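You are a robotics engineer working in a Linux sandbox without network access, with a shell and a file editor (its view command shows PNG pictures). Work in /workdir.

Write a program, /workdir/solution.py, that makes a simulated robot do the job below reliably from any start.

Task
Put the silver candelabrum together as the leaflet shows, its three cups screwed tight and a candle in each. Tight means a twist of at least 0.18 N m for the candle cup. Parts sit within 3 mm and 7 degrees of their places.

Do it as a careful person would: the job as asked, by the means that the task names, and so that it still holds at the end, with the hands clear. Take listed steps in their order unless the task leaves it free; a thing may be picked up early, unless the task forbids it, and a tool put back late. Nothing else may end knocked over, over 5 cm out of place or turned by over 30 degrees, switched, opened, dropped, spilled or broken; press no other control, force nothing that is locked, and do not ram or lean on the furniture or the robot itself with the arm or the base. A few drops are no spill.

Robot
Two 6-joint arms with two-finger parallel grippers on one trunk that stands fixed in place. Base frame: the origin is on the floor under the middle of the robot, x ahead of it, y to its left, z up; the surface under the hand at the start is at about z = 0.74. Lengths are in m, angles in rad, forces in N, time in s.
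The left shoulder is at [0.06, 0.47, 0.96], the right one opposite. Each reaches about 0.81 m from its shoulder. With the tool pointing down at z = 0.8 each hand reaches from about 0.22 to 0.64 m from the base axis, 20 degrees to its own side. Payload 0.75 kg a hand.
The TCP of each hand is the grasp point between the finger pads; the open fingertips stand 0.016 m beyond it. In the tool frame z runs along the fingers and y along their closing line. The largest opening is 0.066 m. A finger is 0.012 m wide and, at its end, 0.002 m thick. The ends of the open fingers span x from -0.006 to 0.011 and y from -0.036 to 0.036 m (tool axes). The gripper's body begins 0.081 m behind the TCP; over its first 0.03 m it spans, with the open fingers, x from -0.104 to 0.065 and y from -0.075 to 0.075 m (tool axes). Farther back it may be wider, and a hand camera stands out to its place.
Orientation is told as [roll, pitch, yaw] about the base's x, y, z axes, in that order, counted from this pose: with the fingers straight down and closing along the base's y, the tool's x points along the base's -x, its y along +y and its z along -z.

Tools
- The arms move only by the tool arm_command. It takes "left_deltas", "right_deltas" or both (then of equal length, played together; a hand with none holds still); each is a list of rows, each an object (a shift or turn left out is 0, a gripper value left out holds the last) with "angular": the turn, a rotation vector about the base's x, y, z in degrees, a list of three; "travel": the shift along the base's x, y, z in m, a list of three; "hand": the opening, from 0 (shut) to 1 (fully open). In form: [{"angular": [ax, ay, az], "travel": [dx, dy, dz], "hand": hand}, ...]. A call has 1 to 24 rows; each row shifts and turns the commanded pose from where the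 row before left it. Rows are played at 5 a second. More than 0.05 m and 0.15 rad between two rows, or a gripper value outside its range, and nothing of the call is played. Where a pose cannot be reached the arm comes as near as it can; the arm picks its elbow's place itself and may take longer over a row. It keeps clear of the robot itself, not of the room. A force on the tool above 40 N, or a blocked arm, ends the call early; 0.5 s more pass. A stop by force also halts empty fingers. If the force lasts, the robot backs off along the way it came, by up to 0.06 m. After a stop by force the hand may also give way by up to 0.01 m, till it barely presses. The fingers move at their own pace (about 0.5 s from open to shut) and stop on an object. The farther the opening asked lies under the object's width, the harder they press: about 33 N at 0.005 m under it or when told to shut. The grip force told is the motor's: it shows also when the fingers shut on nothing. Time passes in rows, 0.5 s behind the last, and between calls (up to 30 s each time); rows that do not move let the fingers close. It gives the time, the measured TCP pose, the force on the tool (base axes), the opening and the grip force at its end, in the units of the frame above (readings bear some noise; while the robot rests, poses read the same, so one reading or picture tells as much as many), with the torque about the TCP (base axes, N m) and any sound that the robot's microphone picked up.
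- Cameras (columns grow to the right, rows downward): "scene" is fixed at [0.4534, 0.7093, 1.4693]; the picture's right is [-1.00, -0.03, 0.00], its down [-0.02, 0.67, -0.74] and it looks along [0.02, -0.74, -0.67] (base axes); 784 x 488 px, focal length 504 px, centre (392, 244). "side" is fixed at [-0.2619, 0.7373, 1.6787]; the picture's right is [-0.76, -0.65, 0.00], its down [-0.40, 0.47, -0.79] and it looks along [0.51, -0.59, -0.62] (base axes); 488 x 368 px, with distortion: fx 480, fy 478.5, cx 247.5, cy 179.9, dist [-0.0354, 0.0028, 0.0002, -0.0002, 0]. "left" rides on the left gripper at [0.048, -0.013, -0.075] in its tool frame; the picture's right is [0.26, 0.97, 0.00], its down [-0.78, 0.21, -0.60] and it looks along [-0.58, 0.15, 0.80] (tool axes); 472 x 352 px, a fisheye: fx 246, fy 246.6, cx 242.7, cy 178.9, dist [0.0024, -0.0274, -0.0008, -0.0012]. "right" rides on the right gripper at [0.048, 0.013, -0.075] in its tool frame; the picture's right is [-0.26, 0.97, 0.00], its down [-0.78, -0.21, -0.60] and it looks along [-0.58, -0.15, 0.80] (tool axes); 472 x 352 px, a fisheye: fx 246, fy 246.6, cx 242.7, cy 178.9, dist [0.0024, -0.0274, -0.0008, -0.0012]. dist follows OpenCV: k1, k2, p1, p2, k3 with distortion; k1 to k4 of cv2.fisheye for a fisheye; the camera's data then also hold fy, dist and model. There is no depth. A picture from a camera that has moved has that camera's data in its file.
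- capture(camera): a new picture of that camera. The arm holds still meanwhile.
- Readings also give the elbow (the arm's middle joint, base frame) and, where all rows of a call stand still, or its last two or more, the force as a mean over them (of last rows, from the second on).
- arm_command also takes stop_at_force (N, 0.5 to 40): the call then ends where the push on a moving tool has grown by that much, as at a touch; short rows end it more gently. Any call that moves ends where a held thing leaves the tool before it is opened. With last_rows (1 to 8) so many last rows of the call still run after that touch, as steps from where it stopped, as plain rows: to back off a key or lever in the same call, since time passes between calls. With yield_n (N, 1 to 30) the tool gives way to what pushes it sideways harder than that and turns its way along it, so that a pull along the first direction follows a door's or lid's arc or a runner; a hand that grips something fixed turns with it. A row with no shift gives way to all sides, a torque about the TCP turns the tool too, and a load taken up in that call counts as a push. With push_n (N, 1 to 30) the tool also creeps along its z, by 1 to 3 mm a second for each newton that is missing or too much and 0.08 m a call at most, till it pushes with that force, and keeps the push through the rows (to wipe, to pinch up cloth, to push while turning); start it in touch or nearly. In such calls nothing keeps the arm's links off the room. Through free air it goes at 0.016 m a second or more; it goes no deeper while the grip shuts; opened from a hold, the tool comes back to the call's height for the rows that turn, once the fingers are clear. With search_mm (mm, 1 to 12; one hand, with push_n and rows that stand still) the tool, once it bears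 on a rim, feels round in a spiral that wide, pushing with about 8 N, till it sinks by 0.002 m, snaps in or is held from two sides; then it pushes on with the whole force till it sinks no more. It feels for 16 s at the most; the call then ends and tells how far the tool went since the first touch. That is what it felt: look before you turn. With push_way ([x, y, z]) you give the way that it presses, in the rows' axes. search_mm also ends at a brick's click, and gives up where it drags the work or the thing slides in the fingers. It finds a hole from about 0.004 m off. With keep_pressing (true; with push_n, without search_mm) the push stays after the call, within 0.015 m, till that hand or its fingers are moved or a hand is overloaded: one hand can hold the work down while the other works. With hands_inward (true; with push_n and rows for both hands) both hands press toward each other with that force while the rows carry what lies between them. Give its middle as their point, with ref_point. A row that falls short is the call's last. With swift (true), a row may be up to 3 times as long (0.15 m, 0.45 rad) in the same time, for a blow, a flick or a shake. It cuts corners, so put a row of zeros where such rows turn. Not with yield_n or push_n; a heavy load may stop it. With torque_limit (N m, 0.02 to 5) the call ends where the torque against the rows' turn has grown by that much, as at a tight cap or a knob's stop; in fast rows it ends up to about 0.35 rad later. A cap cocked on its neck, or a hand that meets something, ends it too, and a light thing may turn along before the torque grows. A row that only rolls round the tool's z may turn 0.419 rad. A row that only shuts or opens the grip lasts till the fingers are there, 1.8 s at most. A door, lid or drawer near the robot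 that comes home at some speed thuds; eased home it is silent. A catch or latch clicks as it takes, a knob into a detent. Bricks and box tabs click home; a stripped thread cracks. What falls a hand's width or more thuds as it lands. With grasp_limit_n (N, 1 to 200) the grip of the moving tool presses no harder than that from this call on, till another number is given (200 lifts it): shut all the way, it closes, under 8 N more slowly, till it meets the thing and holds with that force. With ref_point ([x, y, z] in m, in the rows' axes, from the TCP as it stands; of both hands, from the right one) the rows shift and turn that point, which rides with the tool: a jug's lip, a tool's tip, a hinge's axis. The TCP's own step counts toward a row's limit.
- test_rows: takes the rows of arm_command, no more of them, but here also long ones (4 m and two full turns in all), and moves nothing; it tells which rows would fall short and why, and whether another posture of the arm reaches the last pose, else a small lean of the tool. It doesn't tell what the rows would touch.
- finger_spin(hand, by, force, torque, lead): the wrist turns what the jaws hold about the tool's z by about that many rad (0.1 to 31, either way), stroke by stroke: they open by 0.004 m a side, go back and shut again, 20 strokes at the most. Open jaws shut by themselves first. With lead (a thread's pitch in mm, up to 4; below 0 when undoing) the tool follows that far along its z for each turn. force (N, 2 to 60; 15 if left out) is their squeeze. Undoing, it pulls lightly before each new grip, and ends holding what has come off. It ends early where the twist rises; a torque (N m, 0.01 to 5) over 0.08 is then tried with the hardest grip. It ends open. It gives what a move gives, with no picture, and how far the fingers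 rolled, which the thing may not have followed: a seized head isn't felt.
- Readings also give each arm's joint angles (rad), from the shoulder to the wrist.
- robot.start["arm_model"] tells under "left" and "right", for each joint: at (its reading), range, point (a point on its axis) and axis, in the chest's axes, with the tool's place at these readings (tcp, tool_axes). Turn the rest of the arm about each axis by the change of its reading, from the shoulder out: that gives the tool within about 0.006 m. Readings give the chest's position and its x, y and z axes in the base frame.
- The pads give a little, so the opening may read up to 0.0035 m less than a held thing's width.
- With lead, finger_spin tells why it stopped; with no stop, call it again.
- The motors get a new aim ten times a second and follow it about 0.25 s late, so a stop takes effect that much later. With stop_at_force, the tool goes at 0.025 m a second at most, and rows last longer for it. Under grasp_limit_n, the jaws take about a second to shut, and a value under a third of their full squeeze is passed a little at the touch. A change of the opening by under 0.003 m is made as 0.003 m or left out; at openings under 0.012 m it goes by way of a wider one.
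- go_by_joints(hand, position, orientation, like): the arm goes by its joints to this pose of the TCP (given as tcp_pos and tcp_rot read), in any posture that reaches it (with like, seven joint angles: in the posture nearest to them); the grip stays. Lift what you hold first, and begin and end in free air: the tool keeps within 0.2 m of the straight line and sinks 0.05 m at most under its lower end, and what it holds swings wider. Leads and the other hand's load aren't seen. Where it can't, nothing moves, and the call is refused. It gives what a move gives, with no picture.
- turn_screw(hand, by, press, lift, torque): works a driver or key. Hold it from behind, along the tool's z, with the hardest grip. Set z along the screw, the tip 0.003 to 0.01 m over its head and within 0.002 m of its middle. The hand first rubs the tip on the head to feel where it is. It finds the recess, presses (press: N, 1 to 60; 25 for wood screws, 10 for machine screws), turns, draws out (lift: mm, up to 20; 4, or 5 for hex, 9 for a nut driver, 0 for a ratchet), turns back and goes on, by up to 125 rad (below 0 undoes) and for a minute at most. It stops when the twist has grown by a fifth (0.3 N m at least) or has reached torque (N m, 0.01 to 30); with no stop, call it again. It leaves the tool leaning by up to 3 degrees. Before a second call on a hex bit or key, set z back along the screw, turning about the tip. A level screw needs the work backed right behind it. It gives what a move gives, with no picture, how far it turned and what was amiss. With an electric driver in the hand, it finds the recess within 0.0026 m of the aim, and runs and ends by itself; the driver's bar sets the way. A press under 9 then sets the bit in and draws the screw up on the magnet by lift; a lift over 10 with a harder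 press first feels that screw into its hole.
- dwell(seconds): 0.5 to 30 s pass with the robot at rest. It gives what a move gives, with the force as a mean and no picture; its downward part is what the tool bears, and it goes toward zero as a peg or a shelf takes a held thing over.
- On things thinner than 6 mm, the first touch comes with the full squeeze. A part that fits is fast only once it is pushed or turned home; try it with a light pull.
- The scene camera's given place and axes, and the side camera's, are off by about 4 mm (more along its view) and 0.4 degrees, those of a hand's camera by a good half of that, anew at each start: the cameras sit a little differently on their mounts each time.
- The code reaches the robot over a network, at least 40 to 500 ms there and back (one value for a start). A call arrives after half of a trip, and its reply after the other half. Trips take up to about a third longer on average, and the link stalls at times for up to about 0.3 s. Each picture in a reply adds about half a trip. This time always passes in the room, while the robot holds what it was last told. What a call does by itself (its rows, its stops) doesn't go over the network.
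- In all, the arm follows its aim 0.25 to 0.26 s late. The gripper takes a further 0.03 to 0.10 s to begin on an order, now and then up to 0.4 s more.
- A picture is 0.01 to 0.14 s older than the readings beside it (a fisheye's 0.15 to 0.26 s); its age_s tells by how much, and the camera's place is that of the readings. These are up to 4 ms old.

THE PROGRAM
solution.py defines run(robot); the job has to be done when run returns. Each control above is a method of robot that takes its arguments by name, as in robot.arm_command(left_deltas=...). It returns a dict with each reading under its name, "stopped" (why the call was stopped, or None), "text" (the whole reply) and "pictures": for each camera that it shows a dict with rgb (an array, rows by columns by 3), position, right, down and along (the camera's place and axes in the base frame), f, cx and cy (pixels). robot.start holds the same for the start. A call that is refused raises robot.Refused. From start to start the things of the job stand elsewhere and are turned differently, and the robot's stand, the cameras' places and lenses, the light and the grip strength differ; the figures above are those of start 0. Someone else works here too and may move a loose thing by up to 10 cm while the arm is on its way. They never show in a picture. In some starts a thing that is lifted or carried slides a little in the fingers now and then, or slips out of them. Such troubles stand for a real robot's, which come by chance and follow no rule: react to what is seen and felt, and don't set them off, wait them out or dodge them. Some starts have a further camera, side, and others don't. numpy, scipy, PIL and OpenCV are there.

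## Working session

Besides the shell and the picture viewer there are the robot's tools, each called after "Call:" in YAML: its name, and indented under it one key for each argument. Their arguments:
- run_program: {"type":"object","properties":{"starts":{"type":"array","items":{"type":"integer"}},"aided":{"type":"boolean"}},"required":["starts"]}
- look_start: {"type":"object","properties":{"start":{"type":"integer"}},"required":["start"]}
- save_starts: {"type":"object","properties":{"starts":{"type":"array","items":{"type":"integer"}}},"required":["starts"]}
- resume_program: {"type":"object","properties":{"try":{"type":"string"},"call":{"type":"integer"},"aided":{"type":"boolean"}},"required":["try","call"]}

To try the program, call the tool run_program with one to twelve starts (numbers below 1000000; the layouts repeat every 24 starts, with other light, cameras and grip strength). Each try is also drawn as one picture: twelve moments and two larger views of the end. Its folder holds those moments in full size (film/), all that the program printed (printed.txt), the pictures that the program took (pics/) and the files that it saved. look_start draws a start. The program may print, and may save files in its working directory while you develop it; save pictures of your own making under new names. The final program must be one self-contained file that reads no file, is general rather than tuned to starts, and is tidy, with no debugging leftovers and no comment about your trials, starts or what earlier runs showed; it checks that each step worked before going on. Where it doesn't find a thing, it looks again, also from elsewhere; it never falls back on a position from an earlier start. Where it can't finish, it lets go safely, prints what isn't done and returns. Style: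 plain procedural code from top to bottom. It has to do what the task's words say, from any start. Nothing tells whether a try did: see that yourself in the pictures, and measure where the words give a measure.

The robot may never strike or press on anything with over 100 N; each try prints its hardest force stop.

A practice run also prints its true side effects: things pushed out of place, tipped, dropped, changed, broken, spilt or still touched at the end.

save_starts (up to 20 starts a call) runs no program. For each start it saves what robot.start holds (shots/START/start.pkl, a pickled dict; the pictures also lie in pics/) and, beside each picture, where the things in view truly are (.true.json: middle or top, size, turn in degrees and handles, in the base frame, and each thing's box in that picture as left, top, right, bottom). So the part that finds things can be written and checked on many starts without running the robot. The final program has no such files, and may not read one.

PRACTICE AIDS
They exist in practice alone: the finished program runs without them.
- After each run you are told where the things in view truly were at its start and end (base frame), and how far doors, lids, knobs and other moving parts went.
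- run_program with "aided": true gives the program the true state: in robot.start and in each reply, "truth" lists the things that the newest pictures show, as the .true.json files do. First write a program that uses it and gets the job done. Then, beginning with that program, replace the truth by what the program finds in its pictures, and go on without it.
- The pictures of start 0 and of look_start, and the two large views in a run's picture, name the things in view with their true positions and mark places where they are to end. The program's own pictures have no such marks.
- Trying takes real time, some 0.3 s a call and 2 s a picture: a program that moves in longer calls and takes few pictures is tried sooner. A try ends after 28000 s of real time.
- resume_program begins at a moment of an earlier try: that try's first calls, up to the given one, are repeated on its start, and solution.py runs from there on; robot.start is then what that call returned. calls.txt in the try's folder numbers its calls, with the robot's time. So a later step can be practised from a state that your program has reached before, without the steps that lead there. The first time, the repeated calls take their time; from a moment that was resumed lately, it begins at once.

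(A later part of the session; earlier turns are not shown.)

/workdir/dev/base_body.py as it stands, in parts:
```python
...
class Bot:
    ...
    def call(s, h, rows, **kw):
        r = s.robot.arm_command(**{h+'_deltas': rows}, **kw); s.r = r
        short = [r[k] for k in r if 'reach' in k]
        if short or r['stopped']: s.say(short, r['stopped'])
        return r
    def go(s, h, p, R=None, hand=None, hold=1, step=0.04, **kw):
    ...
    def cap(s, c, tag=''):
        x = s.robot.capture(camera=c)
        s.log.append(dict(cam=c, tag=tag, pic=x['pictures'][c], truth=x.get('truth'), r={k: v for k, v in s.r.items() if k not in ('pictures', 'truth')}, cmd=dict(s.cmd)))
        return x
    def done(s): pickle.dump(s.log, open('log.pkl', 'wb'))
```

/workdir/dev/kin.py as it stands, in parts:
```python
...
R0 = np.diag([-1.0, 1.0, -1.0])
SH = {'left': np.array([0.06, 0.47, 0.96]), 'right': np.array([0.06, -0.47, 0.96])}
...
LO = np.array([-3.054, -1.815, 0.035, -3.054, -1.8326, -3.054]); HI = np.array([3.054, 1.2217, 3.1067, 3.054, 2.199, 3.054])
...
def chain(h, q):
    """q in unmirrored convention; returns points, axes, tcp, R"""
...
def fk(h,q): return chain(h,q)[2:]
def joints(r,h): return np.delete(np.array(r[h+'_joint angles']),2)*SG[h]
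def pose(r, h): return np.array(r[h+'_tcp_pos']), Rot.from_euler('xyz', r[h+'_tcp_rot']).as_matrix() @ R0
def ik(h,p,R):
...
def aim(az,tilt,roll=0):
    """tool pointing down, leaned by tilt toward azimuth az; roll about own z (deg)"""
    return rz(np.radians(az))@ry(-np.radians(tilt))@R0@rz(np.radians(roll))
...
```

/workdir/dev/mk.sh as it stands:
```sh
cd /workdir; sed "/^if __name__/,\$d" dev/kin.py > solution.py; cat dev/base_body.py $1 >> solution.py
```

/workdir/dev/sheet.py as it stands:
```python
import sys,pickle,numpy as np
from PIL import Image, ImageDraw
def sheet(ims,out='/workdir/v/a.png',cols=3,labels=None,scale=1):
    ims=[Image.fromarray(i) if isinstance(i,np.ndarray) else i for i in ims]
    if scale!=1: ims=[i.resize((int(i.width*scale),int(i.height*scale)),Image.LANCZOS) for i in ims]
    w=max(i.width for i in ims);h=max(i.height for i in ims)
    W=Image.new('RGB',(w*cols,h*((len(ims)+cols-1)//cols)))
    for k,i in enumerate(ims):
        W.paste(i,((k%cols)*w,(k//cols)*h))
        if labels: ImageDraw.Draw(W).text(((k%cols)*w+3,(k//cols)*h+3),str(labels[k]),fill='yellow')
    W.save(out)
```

View /workdir/v/a.png

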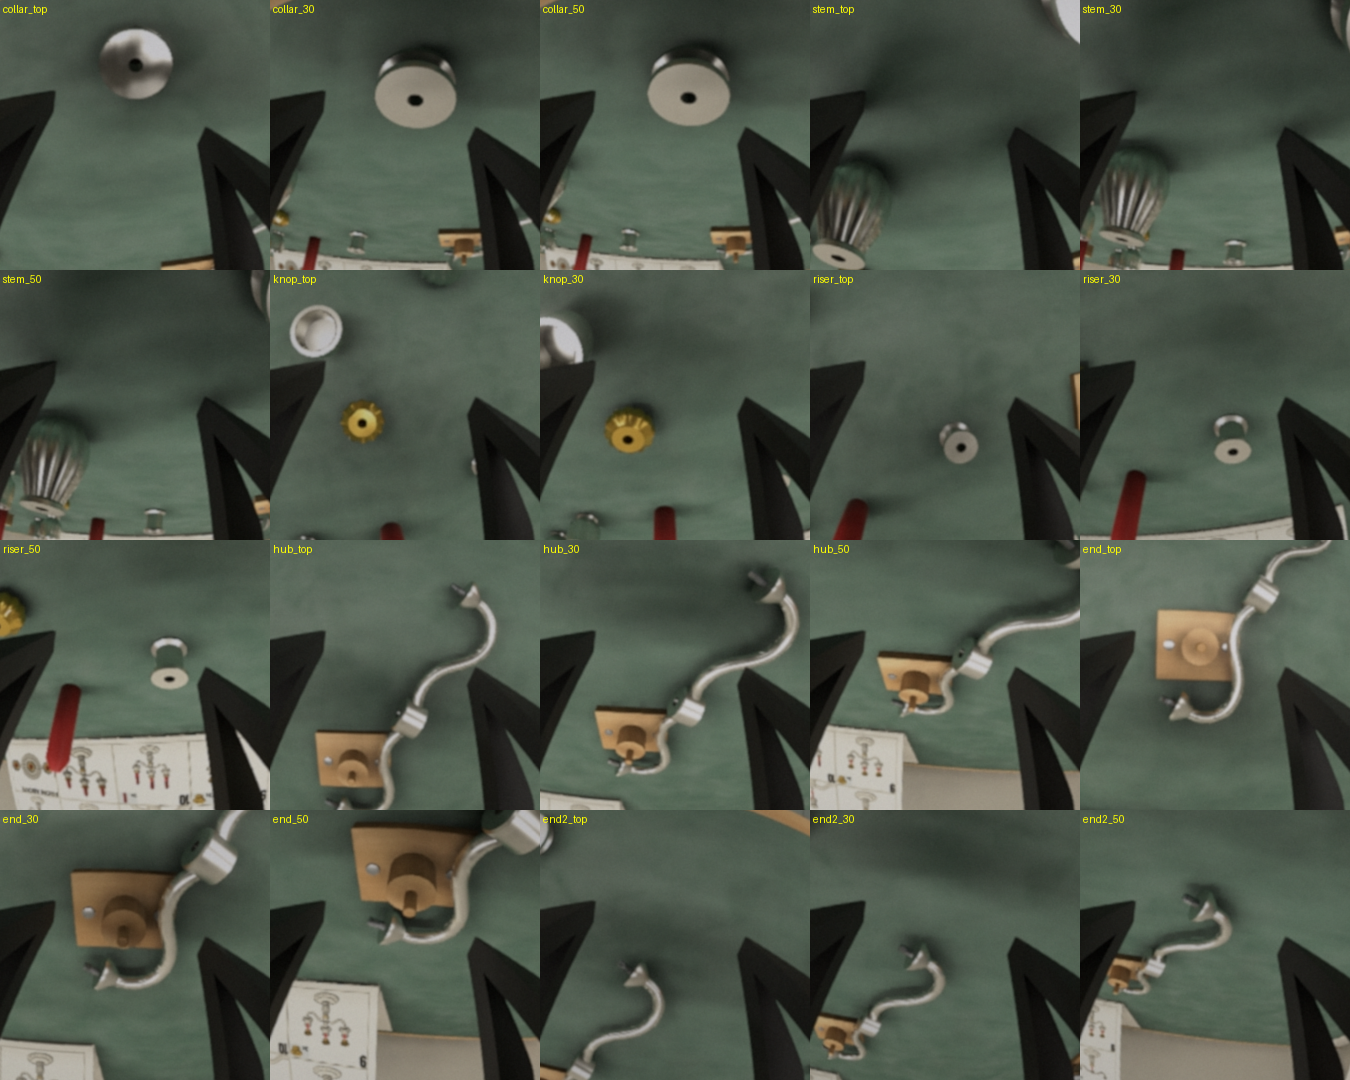

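View /workdir/v/b.png

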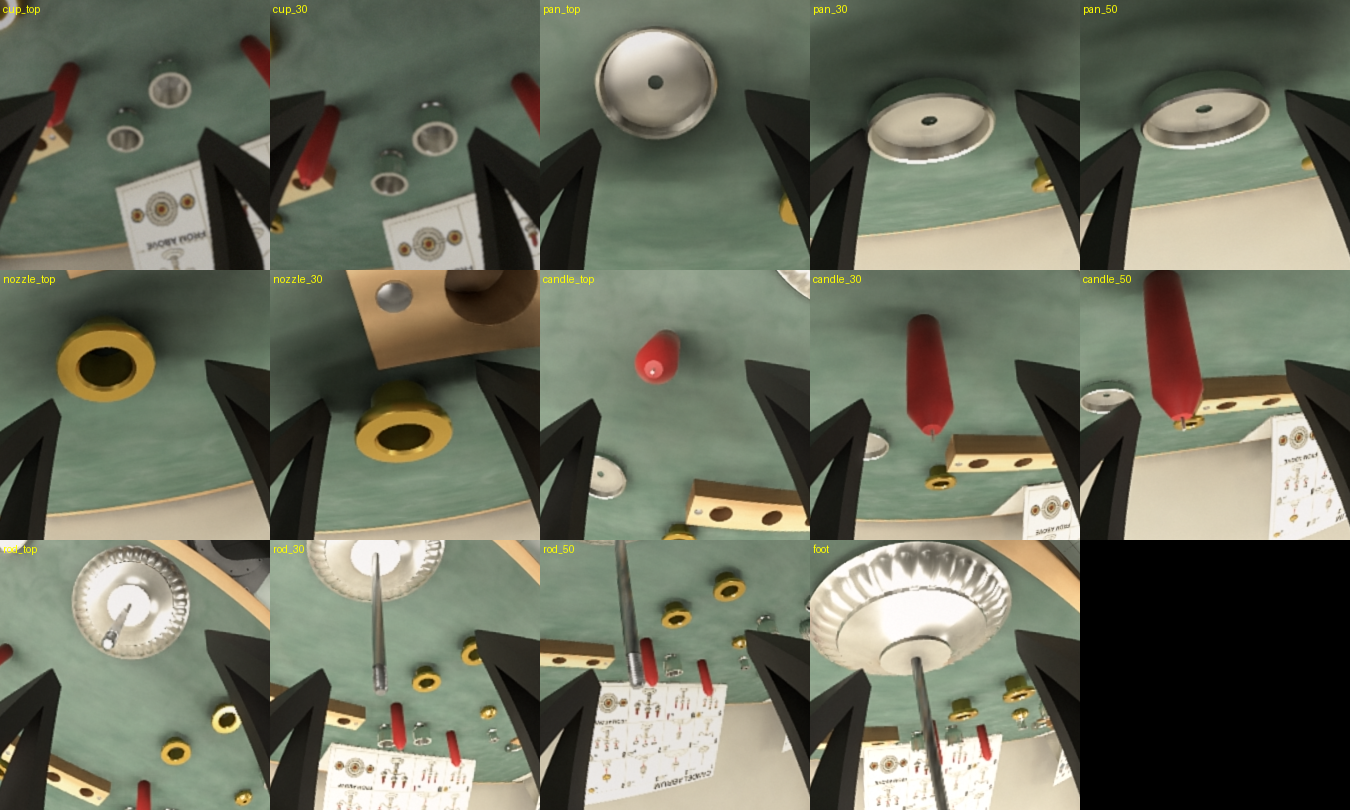

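```bash
cd /workdir; cat > dev/an1.py <<'EOF'
import sys; sys.path.insert(0,'/workdir/dev')
from kin import *; import pickle
np.set_printoptions(precision=4,suppress=True,linewidth=160)
def grav(h,q,m=(0.8,0.5,0.7)):
    P,A,p,R=chain(h,q)
    coms=[(P[1]+P[2])/2,(P[2]+P[3])/2,P[4]+R@np.array([-0.02,0,0.11])]
    first=[2,3,6]
    t=np.zeros((3,6))
    for k in range(3):
        for j in range(first[k]):
            t[k,j]=A[j]@np.cross(coms[k]-P[j],[0,0,-9.81])
    return t
for s in (0,9,17):
    L=pickle.load(open(f'/workdir/runs/004_start{s}/log.pkl','rb'))
    for h in SH:
        Q=[];C=[];T=[]
        for l in L:
            if l['cam']!=h: continue
            q=ik(h,*pose(l['r'],h)); c=ik(h,*l['cmd'][h]); Q.append(q);C.append(c);T.append(grav(h,q))
        Q=np.array(Q);C=np.array(C);T=np.array(T)
        E=(Q-C)[1:]; D=np.sign(np.diff(C,axis=0)); T=T[1:]
        print(s,h)
        for j in range(6):
            X=np.c_[np.ones(len(E)),D[:,j]] if j==0 else np.c_[np.ones(len(E)),D[:,j],T[:,2,j]]
            ok=np.abs(np.diff(C,axis=0))[:,j]>0.05
            b,*_=np.linalg.lstsq(X[ok],E[ok,j],rcond=None)
            print('  j',j+1,b,'res',np.std(E[ok,j]-X[ok]@b).round(4),'mean',E[:,j].mean().round(4))
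EOF
python3 dev/an1.py
```

```text
0 left
  j 1 [-0.0553 -0.0657] res 0.1537 mean -0.053
  j 2 [-0.3158 -0.0714  0.0864] res 0.1216 mean 0.0395
  j 3 [-1.2585  0.0327  0.3814] res 0.1723 mean -0.0608
  j 4 [-0.0365 -0.0156 -0.1884] res 0.0272 mean -0.0374
  j 5 [ 0.1209 -0.0492 -0.253 ] res 0.1539 mean 0.0506
  j 6 [ -1.8386   0.2696 -64.9389] res 1.9018 mean -1.3043
0 right
  j 1 [ 0.0004 -0.004 ] res 0.0058 mean 0.0005
  j 2 [-0.0063 -0.014   0.0024] res 0.0103 mean 0.0035
  j 3 [ 0.0452 -0.009  -0.0142] res 0.0156 mean 0.0007
  j 4 [ 0.0016 -0.0117 -0.0854] res 0.0216 mean 0.0087
  j 5 [-0.0012 -0.0029  0.0381] res 0.0222 mean 0.0128
  j 6 [-0.0009 -0.0045  0.0836] res 0.022 mean -0.0017
9 left
  j 1 [0.0064 0.0003] res 0.0083 mean 0.0074
  j 2 [-0.0279 -0.019   0.0075] res 0.0076 mean 0.0037
  j 3 [-0.0106 -0.0107  0.001 ] res 0.0209 mean -0.0065
  j 4 [-0.0231 -0.0147 -0.0023] res 0.0234 mean -0.0232
  j 5 [ 0.0362 -0.0128 -0.018 ] res 0.0253 mean 0.0269
  j 6 [ 0.0196 -0.0102 -0.0883] res 0.0213 mean 0.0164
9 right
  j 1 [-0.006 -0.001] res 0.0053 mean -0.0065
  j 2 [-0.0173 -0.0147  0.006 ] res 0.0085 mean 0.0054
  j 3 [-0.0214 -0.0099  0.004 ] res 0.0115 mean -0.0072
  j 4 [0.0163 0.0002 0.0116] res 0.011 mean 0.0146
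  j 5 [ 0.0286 -0.0138 -0.0124] res 0.0185 mean 0.0234
  j 6 [-0.0119 -0.008   0.0445] res 0.011 mean -0.0127
17 left
  j 1 [ 0.0072 -0.0016] res 0.0064 mean 0.0069
  j 2 [-0.0325 -0.0097  0.0095] res 0.0161 mean 0.0125
  j 3 [-0.1752  0.0011  0.0451] res 0.0239 mean -0.0276
  j 4 [-0.0219 -0.007   0.0096] res 0.0277 mean -0.023
  j 5 [ 0.0575 -0.0037 -0.049 ] res 0.0285 mean 0.0385
  j 6 [ 0.0179 -0.0041  0.1508] res 0.0225 mean 0.0181
17 right
  j 1 [-0.0034 -0.0003] res 0.005 mean -0.0033
  j 2 [-0.0164 -0.0172  0.0042] res 0.0078 mean 0.0026
  j 3 [-0.0183 -0.0089  0.0087] res 0.0159 mean 0.009
  j 4 [ 0.01   -0.0129 -0.0625] res 0.0132 mean 0.008
  j 5 [ 0.0133 -0.0122 -0.0218] res 0.0208 mean 0.0032
  j 6 [-0.0048 -0.0067  0.2805] res 0.0106 mean -0.0092
```

```bash
cd /workdir; cat >> dev/base_body.py <<'EOF'
def rows_between(poses):
    out = []
    for (p0, Ra), (p1, Rb) in zip(poses[:-1], poses[1:]):
        out.append(dict(travel=list(p1-p0), angular=list(np.degrees(Rot.from_matrix(Rb@Ra.T).as_rotvec()))))
    return out
def goq(s, h, q, hand=None, hold=1, n=None, **kw):
    q0 = ik(h, *s.cmd[h]); q = np.array(q, float)
    n = n or 1
    while True:
        ps = [s.cmd[h]] + [fk(h, q0+(q-q0)*k/n) for k in range(1, n+1)]
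        rows = rows_between(ps)
        if all(np.linalg.norm(r['travel']) < 0.045 and np.linalg.norm(r['angular']) < 8.2 for r in rows): break
        n += 1
    rows += [{} for i in range(hold)]
    if hand is not None: rows[0]['hand'] = hand
    for i in range(0, len(rows), 24): r = s.call(h, rows[i:i+24], **kw)
    s.cmd[h] = ps[-1]
    s.log.append(dict(cam=None, h=h, q=q, r={k: v for k, v in r.items() if k not in ('pictures', 'truth', 'text')}))
    return r
Bot.goq = goq
EOF
cat > dev/p3.py <<'EOF'
def run(robot):
    b = Bot(robot)
    for h in SH: b.go(h, SH[h]+[0.25, 0, 0.04], aim(0, 0))
    h = 'right'
    q0 = ik(h, np.array([0.42, -0.2, 0.96]), aim(35, 0))
    b.goq(h, q0, hold=3)
    for k in range(4): b.goq(h, q0, hold=6)
    for j in range(6):
        for d in [.01, .02, .03, .04, .05, .04, .03, .02, .01, 0, -.01, -.02, -.03, -.04, -.03, -.02, -.01, 0]:
            q = q0.copy(); q[j] += d*(0.5 if j == 0 else 1); b.goq(h, q, hold=1)
    rng = np.random.default_rng(1)
    for h, sg in (('left', 1), ('right', -1)):
        k = 0
        while k < 30:
            az = -sg*rng.uniform(5, 55); rad = rng.uniform(0.28, 0.62); tilt = rng.uniform(-20, 35); roll = rng.uniform(-50, 50) if k % 2 else 0
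            if k >= 22: roll = sg*rng.uniform(110, 160); tilt = rng.uniform(10, 55)
            p = SH[h]+[rad*np.cos(np.radians(az)), rad*np.sin(np.radians(az)), rng.uniform(0.0, 0.06)]
            R = aim(az+rng.uniform(-15, 15), tilt, roll)
            q = ik(h, p, R)
            if q is None or q[2] < 0.6 or (q < LO+.1).any() or (q > HI-.1).any() or p[0] > 0.58 or p[0] < 0.3 or q[4] < 0.5 or q[4] > 2.0: continue
            if h == 'left' and k == 0: b.goq('right', ik('right', SH['right']+[0.25, 0, 0.04], aim(0, 0)))
            b.goq(h, q, hold=3); b.cap(h); k += 1
        b.goq(h, ik(h, SH[h]+[0.25, 0, 0.04], aim(0, 0)))
    b.done()
EOF
bash dev/mk.sh dev/p3.py
```

```text
(no output)
```

Call:
run_program:
  starts: [9,17]
  aided: true

```text
start 9: the program ran to its end; ended at 335 s after 238 calls; force stops 0; side effects: none; picture: runs/006_start9/film.png
truly, at the start (base frame, m): candelabrum foot middle [0.335, -0.169, 0.822], turned -11.0 degrees; reel collar middle [0.322, 0.359, 0.748], turned 144.0 degrees; fluted stem middle [0.355, 0.291, 0.764], turned -178.0 degrees; gilt knop middle [0.488, 0.149, 0.749], turned 62.0 degrees; silver branch middle [0.51, 0.423, 0.753], turned 153.0 degrees; plain riser middle [0.552, 0.241, 0.753], turned -69.0 degrees; drip pan middle [0.321, -0.33, 0.745], turned 173.0 degrees; gilt nozzle middle [0.459, -0.025, 0.751], turned 25.0 degrees; red candle middle [0.457, -0.275, 0.779], turned -109.0 degrees; drip pan middle [0.325, 0.171, 0.745], turned 40.0 degrees; gilt nozzle middle [0.384, -0.002, 0.751], turned 57.0 degrees; red candle middle [0.549, -0.016, 0.779], turned 132.0 degrees; drip pan middle [0.588, -0.32, 0.745], turned 113.0 degrees; gilt nozzle middle [0.656, -0.229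, 0.751], turned 91.0 degrees; red candle middle [0.593, 0.145, 0.779], turned 178.0 degrees; candle cup middle [0.59, 0.063, 0.758], turned 171.0 degrees
truly, at the end (base frame, m): candelabrum foot middle [0.335, -0.169, 0.822], turned -11.0 degrees; reel collar middle [0.322, 0.359, 0.748], turned 144.0 degrees; fluted stem middle [0.355, 0.291, 0.764], turned -178.0 degrees; gilt knop middle [0.488, 0.149, 0.749], turned 62.0 degrees; silver branch middle [0.51, 0.423, 0.753], turned 153.0 degrees; plain riser middle [0.552, 0.241, 0.753], turned -69.0 degrees; drip pan middle [0.321, -0.33, 0.745], turned 173.0 degrees; gilt nozzle middle [0.459, -0.025, 0.751], turned 25.0 degrees; red candle middle [0.457, -0.275, 0.779], turned -109.0 degrees; drip pan middle [0.325, 0.171, 0.745], turned 40.0 degrees; gilt nozzle middle [0.384, -0.002, 0.751], turned 57.0 degrees; red candle middle [0.549, -0.016, 0.779], turned 132.0 degrees; drip pan middle [0.588, -0.32, 0.745], turned 113.0 degrees; gilt nozzle middle [0.656, -0.229, 0.751], turned 91.0 degrees; red candle middle [0.593, 0.145, 0.779], turned 178.0 degrees; candle cup middle [0.59, 0.063, 0.758], turned 171.0 degrees

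start 17: the program ran to its end; ended at 302 s after 238 calls; force stops 0; side effects: none; picture: runs/006_start17/film.png
truly, at the start (base frame, m): candelabrum foot middle [0.403, -0.215, 0.822], turned -7.0 degrees; reel collar middle [0.435, -0.016, 0.748], turned -167.0 degrees; fluted stem middle [0.52, -0.1, 0.764], turned 42.0 degrees; gilt knop middle [0.532, 0.043, 0.749], turned 57.0 degrees; silver branch middle [0.546, 0.296, 0.753], turned -115.0 degrees; plain riser middle [0.377, 0.138, 0.753], turned 53.0 degrees; drip pan middle [0.32, -0.512, 0.745], turned -168.0 degrees; gilt nozzle middle [0.328, 0.004, 0.751], turned -72.0 degrees; red candle middle [0.286, -0.27, 0.779], turned -4.0 degrees; drip pan middle [0.523, -0.257, 0.745], turned 26.0 degrees; gilt nozzle middle [0.618, 0.036, 0.751], turned 77.0 degrees; red candle middle [0.592, -0.104, 0.779], turned 80.0 degrees; drip pan middle [0.422, -0.486, 0.745], turned -125.0 degrees; gilt nozzle middle [0.758, -0.299, 0.751], turned -176.0 degrees; red candle middle [0.55, -0.18, 0.779], turned -135.0 degrees; candle cup middle [0.294, -0.37, 0.758], turned -31.0 degrees
truly, at the end (base frame, m): candelabrum foot middle [0.403, -0.215, 0.822], turned -7.0 degrees; reel collar middle [0.435, -0.016, 0.748], turned -167.0 degrees; fluted stem middle [0.52, -0.1, 0.764], turned 42.0 degrees; gilt knop middle [0.532, 0.043, 0.749], turned 57.0 degrees; silver branch middle [0.546, 0.296, 0.753], turned -115.0 degrees; plain riser middle [0.377, 0.138, 0.753], turned 53.0 degrees; drip pan middle [0.32, -0.512, 0.745], turned -168.0 degrees; gilt nozzle middle [0.328, 0.004, 0.751], turned -72.0 degrees; red candle middle [0.286, -0.27, 0.779], turned -4.0 degrees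; drip pan middle [0.523, -0.257, 0.745], turned 26.0 degrees; gilt nozzle middle [0.618, 0.036, 0.751], turned 77.0 degrees; red candle middle [0.592, -0.104, 0.779], turned 80.0 degrees; drip pan middle [0.422, -0.486, 0.745], turned -125.0 degrees; gilt nozzle middle [0.758, -0.299, 0.751], turned -176.0 degrees; red candle middle [0.55, -0.18, 0.779], turned -135.0 degrees; candle cup middle [0.294, -0.37, 0.758], turned -31.0 degrees
```

```bash
cd /workdir; grep '^\[' runs/006_start*/out.txt | cut -c1-200; cat > dev/an2.py <<'EOF'
import sys; sys.path.insert(0,'/workdir/dev')
from kin import *; import pickle
np.set_printoptions(precision=4,suppress=True,linewidth=200)
exec(open('/workdir/dev/an1.py').read().split('for s in')[0])
for s in (9,17):
    L=[l for l in pickle.load(open(f'/workdir/runs/006_start{s}/log.pkl','rb')) if l['cam'] is None]
    q0=L[0]['q']; Q=lambda l: ik(l['h'],*pose(l['r'],l['h']))
    print(s,q0)
    if s==9:
      for l in L[:5]: print(((Q(l)-q0)*1000).round(1),l['r']['t'])
      print('cmd',[int(round((l['q']-q0)[1]*1000)) for l in L[5+18:5+36]])
    for j in range(6):
        print(j+1,[int(round((Q(l)-q0)[j]*1000)) for l in L[5+18*j:5+18*j+18]])
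    L=L[5+108:]
    for h in SH:
        A=[l for l in L if l['h']==h]
        C=np.array([l['q'] for l in A]); M=np.array([Q(l) for l in A]); T=np.array([grav(h,q) for q in M])
        E=(M-C)[1:]; D=np.sign(np.diff(C,axis=0)); T=T[1:]
        for j in range(6):
            X=np.c_[np.ones(len(E)),D[:,j]] if j==0 else np.c_[np.ones(len(E)),D[:,j],T[:,2,j]]
            ok=np.abs(np.diff(C,axis=0))[:,j]>0.08
            b,*_=np.linalg.lstsq(X[ok],E[ok,j],rcond=None)
            print('  ',h,j+1,b,'res',np.std(E[ok,j]-X[ok]@b).round(4))
EOF
python3 dev/an2.py
```

```text
9 [0.6435 0.3403 1.4422 0.     1.359  0.0326]
[ -6.9 -15.9  15.2  17.6   9.3 -10.6] 8.6
[ -6.9 -15.3  13.3  18.5   8.6 -12.8] 10.8
[ -6.2 -14.1  10.3  17.5   8.3 -11.9] 12.9
[ -6.  -12.8   7.7  17.5   9.7 -11.7] 15.1
[ -5.9 -12.5   7.3  17.5   8.8 -11.6] 17.2
cmd [10, 20, 30, 40, 50, 40, 30, 20, 10, 0, -10, -20, -30, -40, -30, -20, -10, 0]
1 [-3, 3, 6, 10, 18, 18, 11, 3, 2, -7, -9, -13, -21, -25, -24, -19, -12, -5]
2 [-1, 8, 20, 29, 36, 37, 37, 37, 36, 27, 21, 8, 0, -12, -12, -13, -13, -13]
3 [6, 14, 29, 38, 51, 49, 45, 31, 20, 10, 3, -8, -21, -28, -26, -23, -12, -6]
4 [24, 34, 45, 55, 67, 58, 46, 34, 34, 19, 7, -4, -16, -17, -17, -5, 0, 12]
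5 [11, 25, 29, 36, 49, 49, 42, 28, 26, 9, 5, -3, -21, -26, -26, -24, -9, -3]
6 [-3, 8, 16, 26, 34, 35, 26, 15, -1, -6, -14, -32, -35, -54, -45, -36, -20, -17]
   left 1 [ 0.0074 -0.0015] res 0.0078
   left 2 [ 0.0016 -0.012   0.0002] res 0.009
   left 3 [ 0.0241 -0.007  -0.0116] res 0.0165
   left 4 [-0.0379  0.009   0.2333] res 0.0147
   left 5 [ 0.0248 -0.0065 -0.0018] res 0.0184
   left 6 [ 0.0169  0.001  -0.3445] res 0.0161
   right 1 [-0.0059 -0.0023] res 0.0041
   right 2 [-0.016  -0.0167  0.0066] res 0.0097
   right 3 [ 0.0429 -0.0113 -0.0172] res 0.0149
   right 4 [ 0.0203 -0.0052 -0.0598] res 0.008
   right 5 [0.007  0.0014 0.0363] res 0.0184
   right 6 [-0.0128 -0.0016  0.1022] res 0.0112
17 [0.6435 0.3403 1.4422 0.     1.359  0.0326]
1 [3, 8, 12, 18, 19, 19, 18, 12, 6, 2, -6, -7, -14, -18, -18, -17, -11, -4]
2 [-7, 1, 12, 22, 32, 33, 35, 34, 34, 21, 14, 2, -8, -16, -17, -17, -18, -17]
3 [15, 26, 37, 51, 56, 56, 53, 36, 27, 15, 8, -5, -11, -28, -26, -18, -2, 6]
4 [9, 21, 36, 41, 52, 48, 36, 22, 17, 6, -5, -16, -22, -32, -30, -19, -7, 5]
5 [2, 6, 24, 34, 42, 37, 33, 17, 9, 0, -11, -23, -30, -42, -41, -32, -19, -11]
6 [0, 20, 21, 39, 40, 39, 30, 31, 11, 3, -9, -17, -31, -31, -30, -22, -19, -5]
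   left 1 [ 0.0053 -0.0026] res 0.0092
   left 2 [-0.0143 -0.0146  0.0061] res 0.01
   left 3 [ 0.0391 -0.0027 -0.0224] res 0.015
   left 4 [-0.0471  0.0129  0.3113] res 0.0205
   left 5 [ 0.0343 -0.0042  0.0068] res 0.0195
   left 6 [ 0.0173  0.0018 -0.4258] res 0.0224
   right 1 [-0.0034 -0.0029] res 0.0052
   right 2 [-0.0121 -0.0162  0.0045] res 0.0106
   right 3 [ 0.0095 -0.0095 -0.0025] res 0.0158
   right 4 [ 0.0099 -0.0102 -0.1166] res 0.0092
   right 5 [-0.0059  0.0031  0.0271] res 0.0166
   right 6 [-0.0057 -0.0007  0.3515] res 0.0079
```

```bash
cd /workdir; cat > dev/an3.py <<'EOF'
import sys; sys.path.insert(0,'/workdir/dev')
from kin import *; import pickle
from scipy.optimize import least_squares
np.set_printoptions(precision=4,suppress=True,linewidth=200)
exec(open('/workdir/dev/an1.py').read().split('for s in')[0])
for s in (9,17):
    LL=pickle.load(open(f'/workdir/runs/006_start{s}/log.pkl','rb'))
    L=[l for l in LL if l['cam'] is None][113:]
    st=pickle.load(open(f'/workdir/shots/{s}/start.pkl','rb'))
    Q=lambda l: ik(l['h'],*pose(l['r'],l['h']))
    for h in SH:
        A=[l for l in L if l['h']==h]
        C0=np.array([l['q'] for l in A]); M=np.array([Q(l) for l in A]); T=np.array([grav(h,q) for q in M])[1:]
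        J=np.array([joints(l['r'],h) for l in A]); 
        def res(x,show=False):
            C=np.array([ik(h,fk(h,q)[0]+x[:3],fk(h,q)[1]@Rot.from_rotvec(x[3:]).as_matrix()) for q in C0])
            E=(M-C)[1:]; dC=np.diff(C,axis=0); D=np.sign(dC); out=[]
            for j in range(6):
                X=D[:,j:j+1] if j in(0,) else np.c_[D[:,j],T[:,2,j]]
                ok=np.abs(np.diff(C0,axis=0))[:,j]>0.08
                b,*_=np.linalg.lstsq(X[ok],E[ok,j],rcond=None); r=E[ok,j]-X[ok]@b; out.append(r)
                if show: print('   ',j+1,b,'res',r.std().round(4), 'max tq',np.abs(T[:,2,j]).max().round(2))
            return np.concatenate(out)
        x=least_squares(res,np.zeros(6),x_scale=0.001,diff_step=None).x
        print(s,h,x,st[h+'_tcp_rot'],st[h+'_tcp_pos'],'joint reading - ik',(J-M).std(0)); res(x,True)
EOF
python3 dev/an3.py
```

```text
9 left [-0.0023  0.0022  0.0098  0.02   -0.0107 -0.003 ] [0.014, 0.007, -0.002] [0.2821, 0.0671, 1.0541] joint reading - ik [0.0008 0.0008 0.0012 0.001  0.0013 0.0015]
    1 [-0.0035] res 0.0035 max tq 0.0
    2 [-0.0159  0.0052] res 0.0048 max tq 5.68
    3 [-0.0081  0.0004] res 0.007 max tq 3.59
    4 [-0.0019  0.0032] res 0.0027 max tq 0.37
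    5 [-0.0047 -0.0004] res 0.0049 max tq 0.74
    6 [-0.0034  0.0137] res 0.0046 max tq 0.1
9 right [ 0.0011  0.0005  0.0071 -0.0155 -0.0136 -0.0015] [-0.008, 0.007, 0.002] [0.3146, -0.1624, 1.0434] joint reading - ik [0.0007 0.0009 0.0011 0.0013 0.0014 0.0015]
    1 [-0.0021] res 0.0026 max tq 0.0
    2 [-0.017   0.0037] res 0.0041 max tq 5.39
    3 [-0.0099  0.0029] res 0.0054 max tq 3.59
    4 [-0.0022 -0.0065] res 0.0023 max tq 0.2
    5 [-0.0047  0.0047] res 0.0044 max tq 0.69
    6 [-0.0036  0.0301] res 0.0042 max tq 0.12
17 left [-0.0014 -0.0002  0.0125  0.025  -0.0125 -0.0012] [0.012, 0.009, -0.002] [0.3528, 0.0258, 0.9554] joint reading - ik [0.0007 0.0009 0.0011 0.001  0.0012 0.0011]
    1 [-0.0031] res 0.0027 max tq 0.0
    2 [-0.0172  0.0056] res 0.0047 max tq 5.73
    3 [-0.0061  0.    ] res 0.0055 max tq 3.61
    4 [-0.0026  0.0051] res 0.0049 max tq 0.36
    5 [-0.0034  0.0036] res 0.0033 max tq 0.75
    6 [-0.0028  0.0704] res 0.0058 max tq 0.1
17 right [-0.0007 -0.0009  0.0061 -0.0047 -0.0205 -0.0006] [-0.002, 0.011, 0.002] [0.4324, -0.4039, 1.0671] joint reading - ik [0.0007 0.0008 0.0009 0.001  0.0011 0.0013]
    1 [-0.0032] res 0.0031 max tq 0.0
    2 [-0.0171  0.005 ] res 0.0044 max tq 5.36
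    3 [-0.0062  0.0012] res 0.0058 max tq 3.59
    4 [-0.0023  0.0058] res 0.003 max tq 0.19
    5 [-0.0042  0.0023] res 0.0049 max tq 0.7
    6 [-0.0037  0.0285] res 0.0039 max tq 0.12
```

```bash
cd /workdir; cat > dev/p4.py <<'EOF'
def safe(h, p, R):
    q = ik(h, np.array(p), R)
    return q is not None and (q > LO+.03).all() and (q < HI-.03).all() and q[4] > 0.3 and q[2] > 0.4
def run(robot):
    b = Bot(robot)
    for h in SH:
        p, R = b.cmd[h]; b.cmd[h] = (p+[0, 0, 0.008], R0.copy())
        b.goq(h, ik(h, SH[h]+[0.25, 0, 0.04], aim(0, 0)))
    h = 'right'
    q0 = ik(h, np.array([0.42, -0.2, 0.98]), aim(35, 0))
    b.goq(h, q0, hold=3)
    for k in range(30):
        q = q0.copy(); q[0] += 0.001*k; b.goq(h, q, hold=1)
    b.goq(h, ik(h, SH[h]+[0.25, 0, 0.04], aim(0, 0)))
    jobs = [('left', 'collar', .322, .359, .756), ('left', 'stem', .355, .291, .788), ('left', 'knop', .488, .149, .758), ('left', 'riser', .552, .241, .766),
            ('left', 'hub', .505, .41, .765), ('left', 'end', .60, .365, .765), ('left', 'end2', .425, .455, .765), ('left', 'cup', .59, .063, .776),
            ('right', 'pan', .588, -.32, .75), ('right', 'candle', .457, -.275, .818)]
    last = 'left'
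    for h, n, x, y, z in jobs:
        if h != last: b.goq(last, ik(last, SH[last]+[0.25, 0, 0.04], aim(0, 0))); last = h
        az0 = np.degrees(np.arctan2(y-SH[h][1], x-SH[h][0]))
        P = np.array([x, y, z+0.022]); shots = 0
        for tilt, daz, roll in [(40, 0, 0), (35, 0, 0), (40, 70, 0), (40, -70, 0), (30, 90, 0), (30, -90, 0), (0, 0, 0), (25, 0, 0)]:
            R = aim(az0+daz, tilt, roll); up = np.array([x, y, 0.93])
            if not (safe(h, P, R) and safe(h, up, R)) or shots > 2: continue
            b.goq(h, ik(h, up, R)); b.go(h, P, hold=3); b.cap(h, f'{n}_{tilt}_{daz}'); b.go(h, up); shots += 1
    b.goq('right', ik('right', np.array([0.40, -0.12, 1.08]), aim(100, 60)))
    for k, (az, op) in enumerate([(0, 1), (0, 0.4), (-90, 1), (-90, 0.4), (-45, 0.0)]):
        b.goq('left', ik('left', np.array([0.38, 0.08, 1.0]), aim(az, 0)), hand=op, hold=4); b.cap('right', f'grip{k}'); b.cap('scene', f'grip{k}'); b.cap('left', f'own{k}')
    b.done()
EOF
bash dev/mk.sh dev/p4.py; python3 -c "
import sys; sys.path.insert(0,'dev')
from kin import *
print(ik('right', np.array([0.40, -0.12, 1.08]), aim(100, 60)), ik('left', np.array([0.38, 0.08, 1.0]), aim(0, 0)))"
```

```text
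[ 0.45205     0.19829155  1.58221073  1.08510525  1.22796822 -1.61997612] [-0.88367212  0.53573083  0.99385571  0.          1.61200612 -0.88367212]
```

Call:
run_program:
  starts: [9]
  aided: true

```text
start 9: the program ran to its end; ended at 330 s after 182 calls; force stops 0; side effects: none; picture: runs/007_start9/film.png
truly, at the start (base frame, m): candelabrum foot middle [0.335, -0.169, 0.822], turned -11.0 degrees; reel collar middle [0.322, 0.359, 0.748], turned 144.0 degrees; fluted stem middle [0.355, 0.291, 0.764], turned -178.0 degrees; gilt knop middle [0.488, 0.149, 0.749], turned 62.0 degrees; silver branch middle [0.51, 0.423, 0.753], turned 153.0 degrees; plain riser middle [0.552, 0.241, 0.753], turned -69.0 degrees; drip pan middle [0.321, -0.33, 0.745], turned 173.0 degrees; gilt nozzle middle [0.459, -0.025, 0.751], turned 25.0 degrees; red candle middle [0.457, -0.275, 0.779], turned -109.0 degrees; drip pan middle [0.325, 0.171, 0.745], turned 40.0 degrees; gilt nozzle middle [0.384, -0.002, 0.751], turned 57.0 degrees; red candle middle [0.549, -0.016, 0.779], turned 132.0 degrees; drip pan middle [0.588, -0.32, 0.745], turned 113.0 degrees; gilt nozzle middle [0.656, -0.229, 0.751], turned 91.0 degrees; red candle middle [0.593, 0.145, 0.779], turned 178.0 degrees; candle cup middle [0.59, 0.063, 0.758], turned 171.0 degrees
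truly, at the end (base frame, m): candelabrum foot middle [0.335, -0.169, 0.822], turned -11.0 degrees; reel collar middle [0.322, 0.359, 0.748], turned 144.0 degrees; fluted stem middle [0.355, 0.291, 0.764], turned -178.0 degrees; gilt knop middle [0.488, 0.149, 0.749], turned 62.0 degrees; silver branch middle [0.51, 0.423, 0.753], turned 153.0 degrees; plain riser middle [0.552, 0.241, 0.753], turned -69.0 degrees; drip pan middle [0.321, -0.33, 0.745], turned 173.0 degrees; gilt nozzle middle [0.459, -0.025, 0.751], turned 25.0 degrees; red candle middle [0.457, -0.275, 0.779], turned -109.0 degrees; drip pan middle [0.325, 0.171, 0.745], turned 40.0 degrees; gilt nozzle middle [0.384, -0.002, 0.751], turned 57.0 degrees; red candle middle [0.549, -0.016, 0.779], turned 132.0 degrees; drip pan middle [0.581, -0.321, 0.745], turned 115.0 degrees; gilt nozzle middle [0.656, -0.229, 0.751], turned 91.0 degrees; red candle middle [0.593, 0.145, 0.779], turned 178.0 degrees; candle cup middle [0.59, 0.063, 0.758], turned 171.0 degrees
```

```bash
cd /workdir; grep '^\[' runs/007_start*/out.txt | cut -c1-200; python3 -c "
import sys; sys.path.insert(0,'dev')
from sheet import *; from kin import *
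LL=pickle.load(open('runs/007_start9/log.pkl','rb'))
A=[l for l in LL if l['cam'] is None][2:33]
print([round((np.arctan2(l['r']['right_tcp_pos'][1]+.47,l['r']['right_tcp_pos'][0]-.06)-A[0]['q'][0])*1000,1).item() for l in A])
print([round((ik('right',*pose(l['r'],'right'))-A[0]['q'])[0]*1000,1).item() for l in A])
print([round((joints(l['r'],'right')-A[0]['q'])[0]*1000).__int__() for l in A])
L=[l for l in LL if l['cam']]
A=[l for l in L if not l['tag'].startswith(('grip','own'))]
print(len(A))
sheet([l['pic']['rgb'][20:250,130:360] for l in A],'v/a.png',6,[l['tag'] for l in A])
B=[l for l in L if l['tag'].startswith(('grip','own'))]
sheet([l['pic']['rgb'] for l in B if l['cam']=='right']+[B[5]['pic']['rgb']],'v/b.png',3)
"
```

```text
[-2.2, -2.0, -0.9, -0.8, -0.4, 1.1, 2.5, 2.7, 5.9, 6.2, 6.5, 8.5, 8.5, 11.3, 11.6, 13.1, 15.0, 15.1, 15.3, 16.4, 17.2, 19.7, 19.9, 20.6, 22.0, 24.4, 26.8, 27.0, 28.8, 31.0, 31.2]
[-5.5, -5.2, -5.0, -4.9, -4.6, -3.0, -1.6, -1.4, 2.7, 3.0, 3.3, 5.3, 5.3, 8.1, 8.4, 9.9, 11.8, 11.8, 12.0, 13.2, 13.9, 16.4, 16.7, 17.3, 18.7, 21.6, 24.4, 24.6, 26.5, 28.6, 28.8]
[-7, -7, -5, -5, -5, -3, -2, -2, 2, 2, 2, 5, 5, 7, 7, 9, 12, 12, 12, 12, 14, 16, 16, 17, 17, 21, 24, 24, 26, 28, 28]
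29
```

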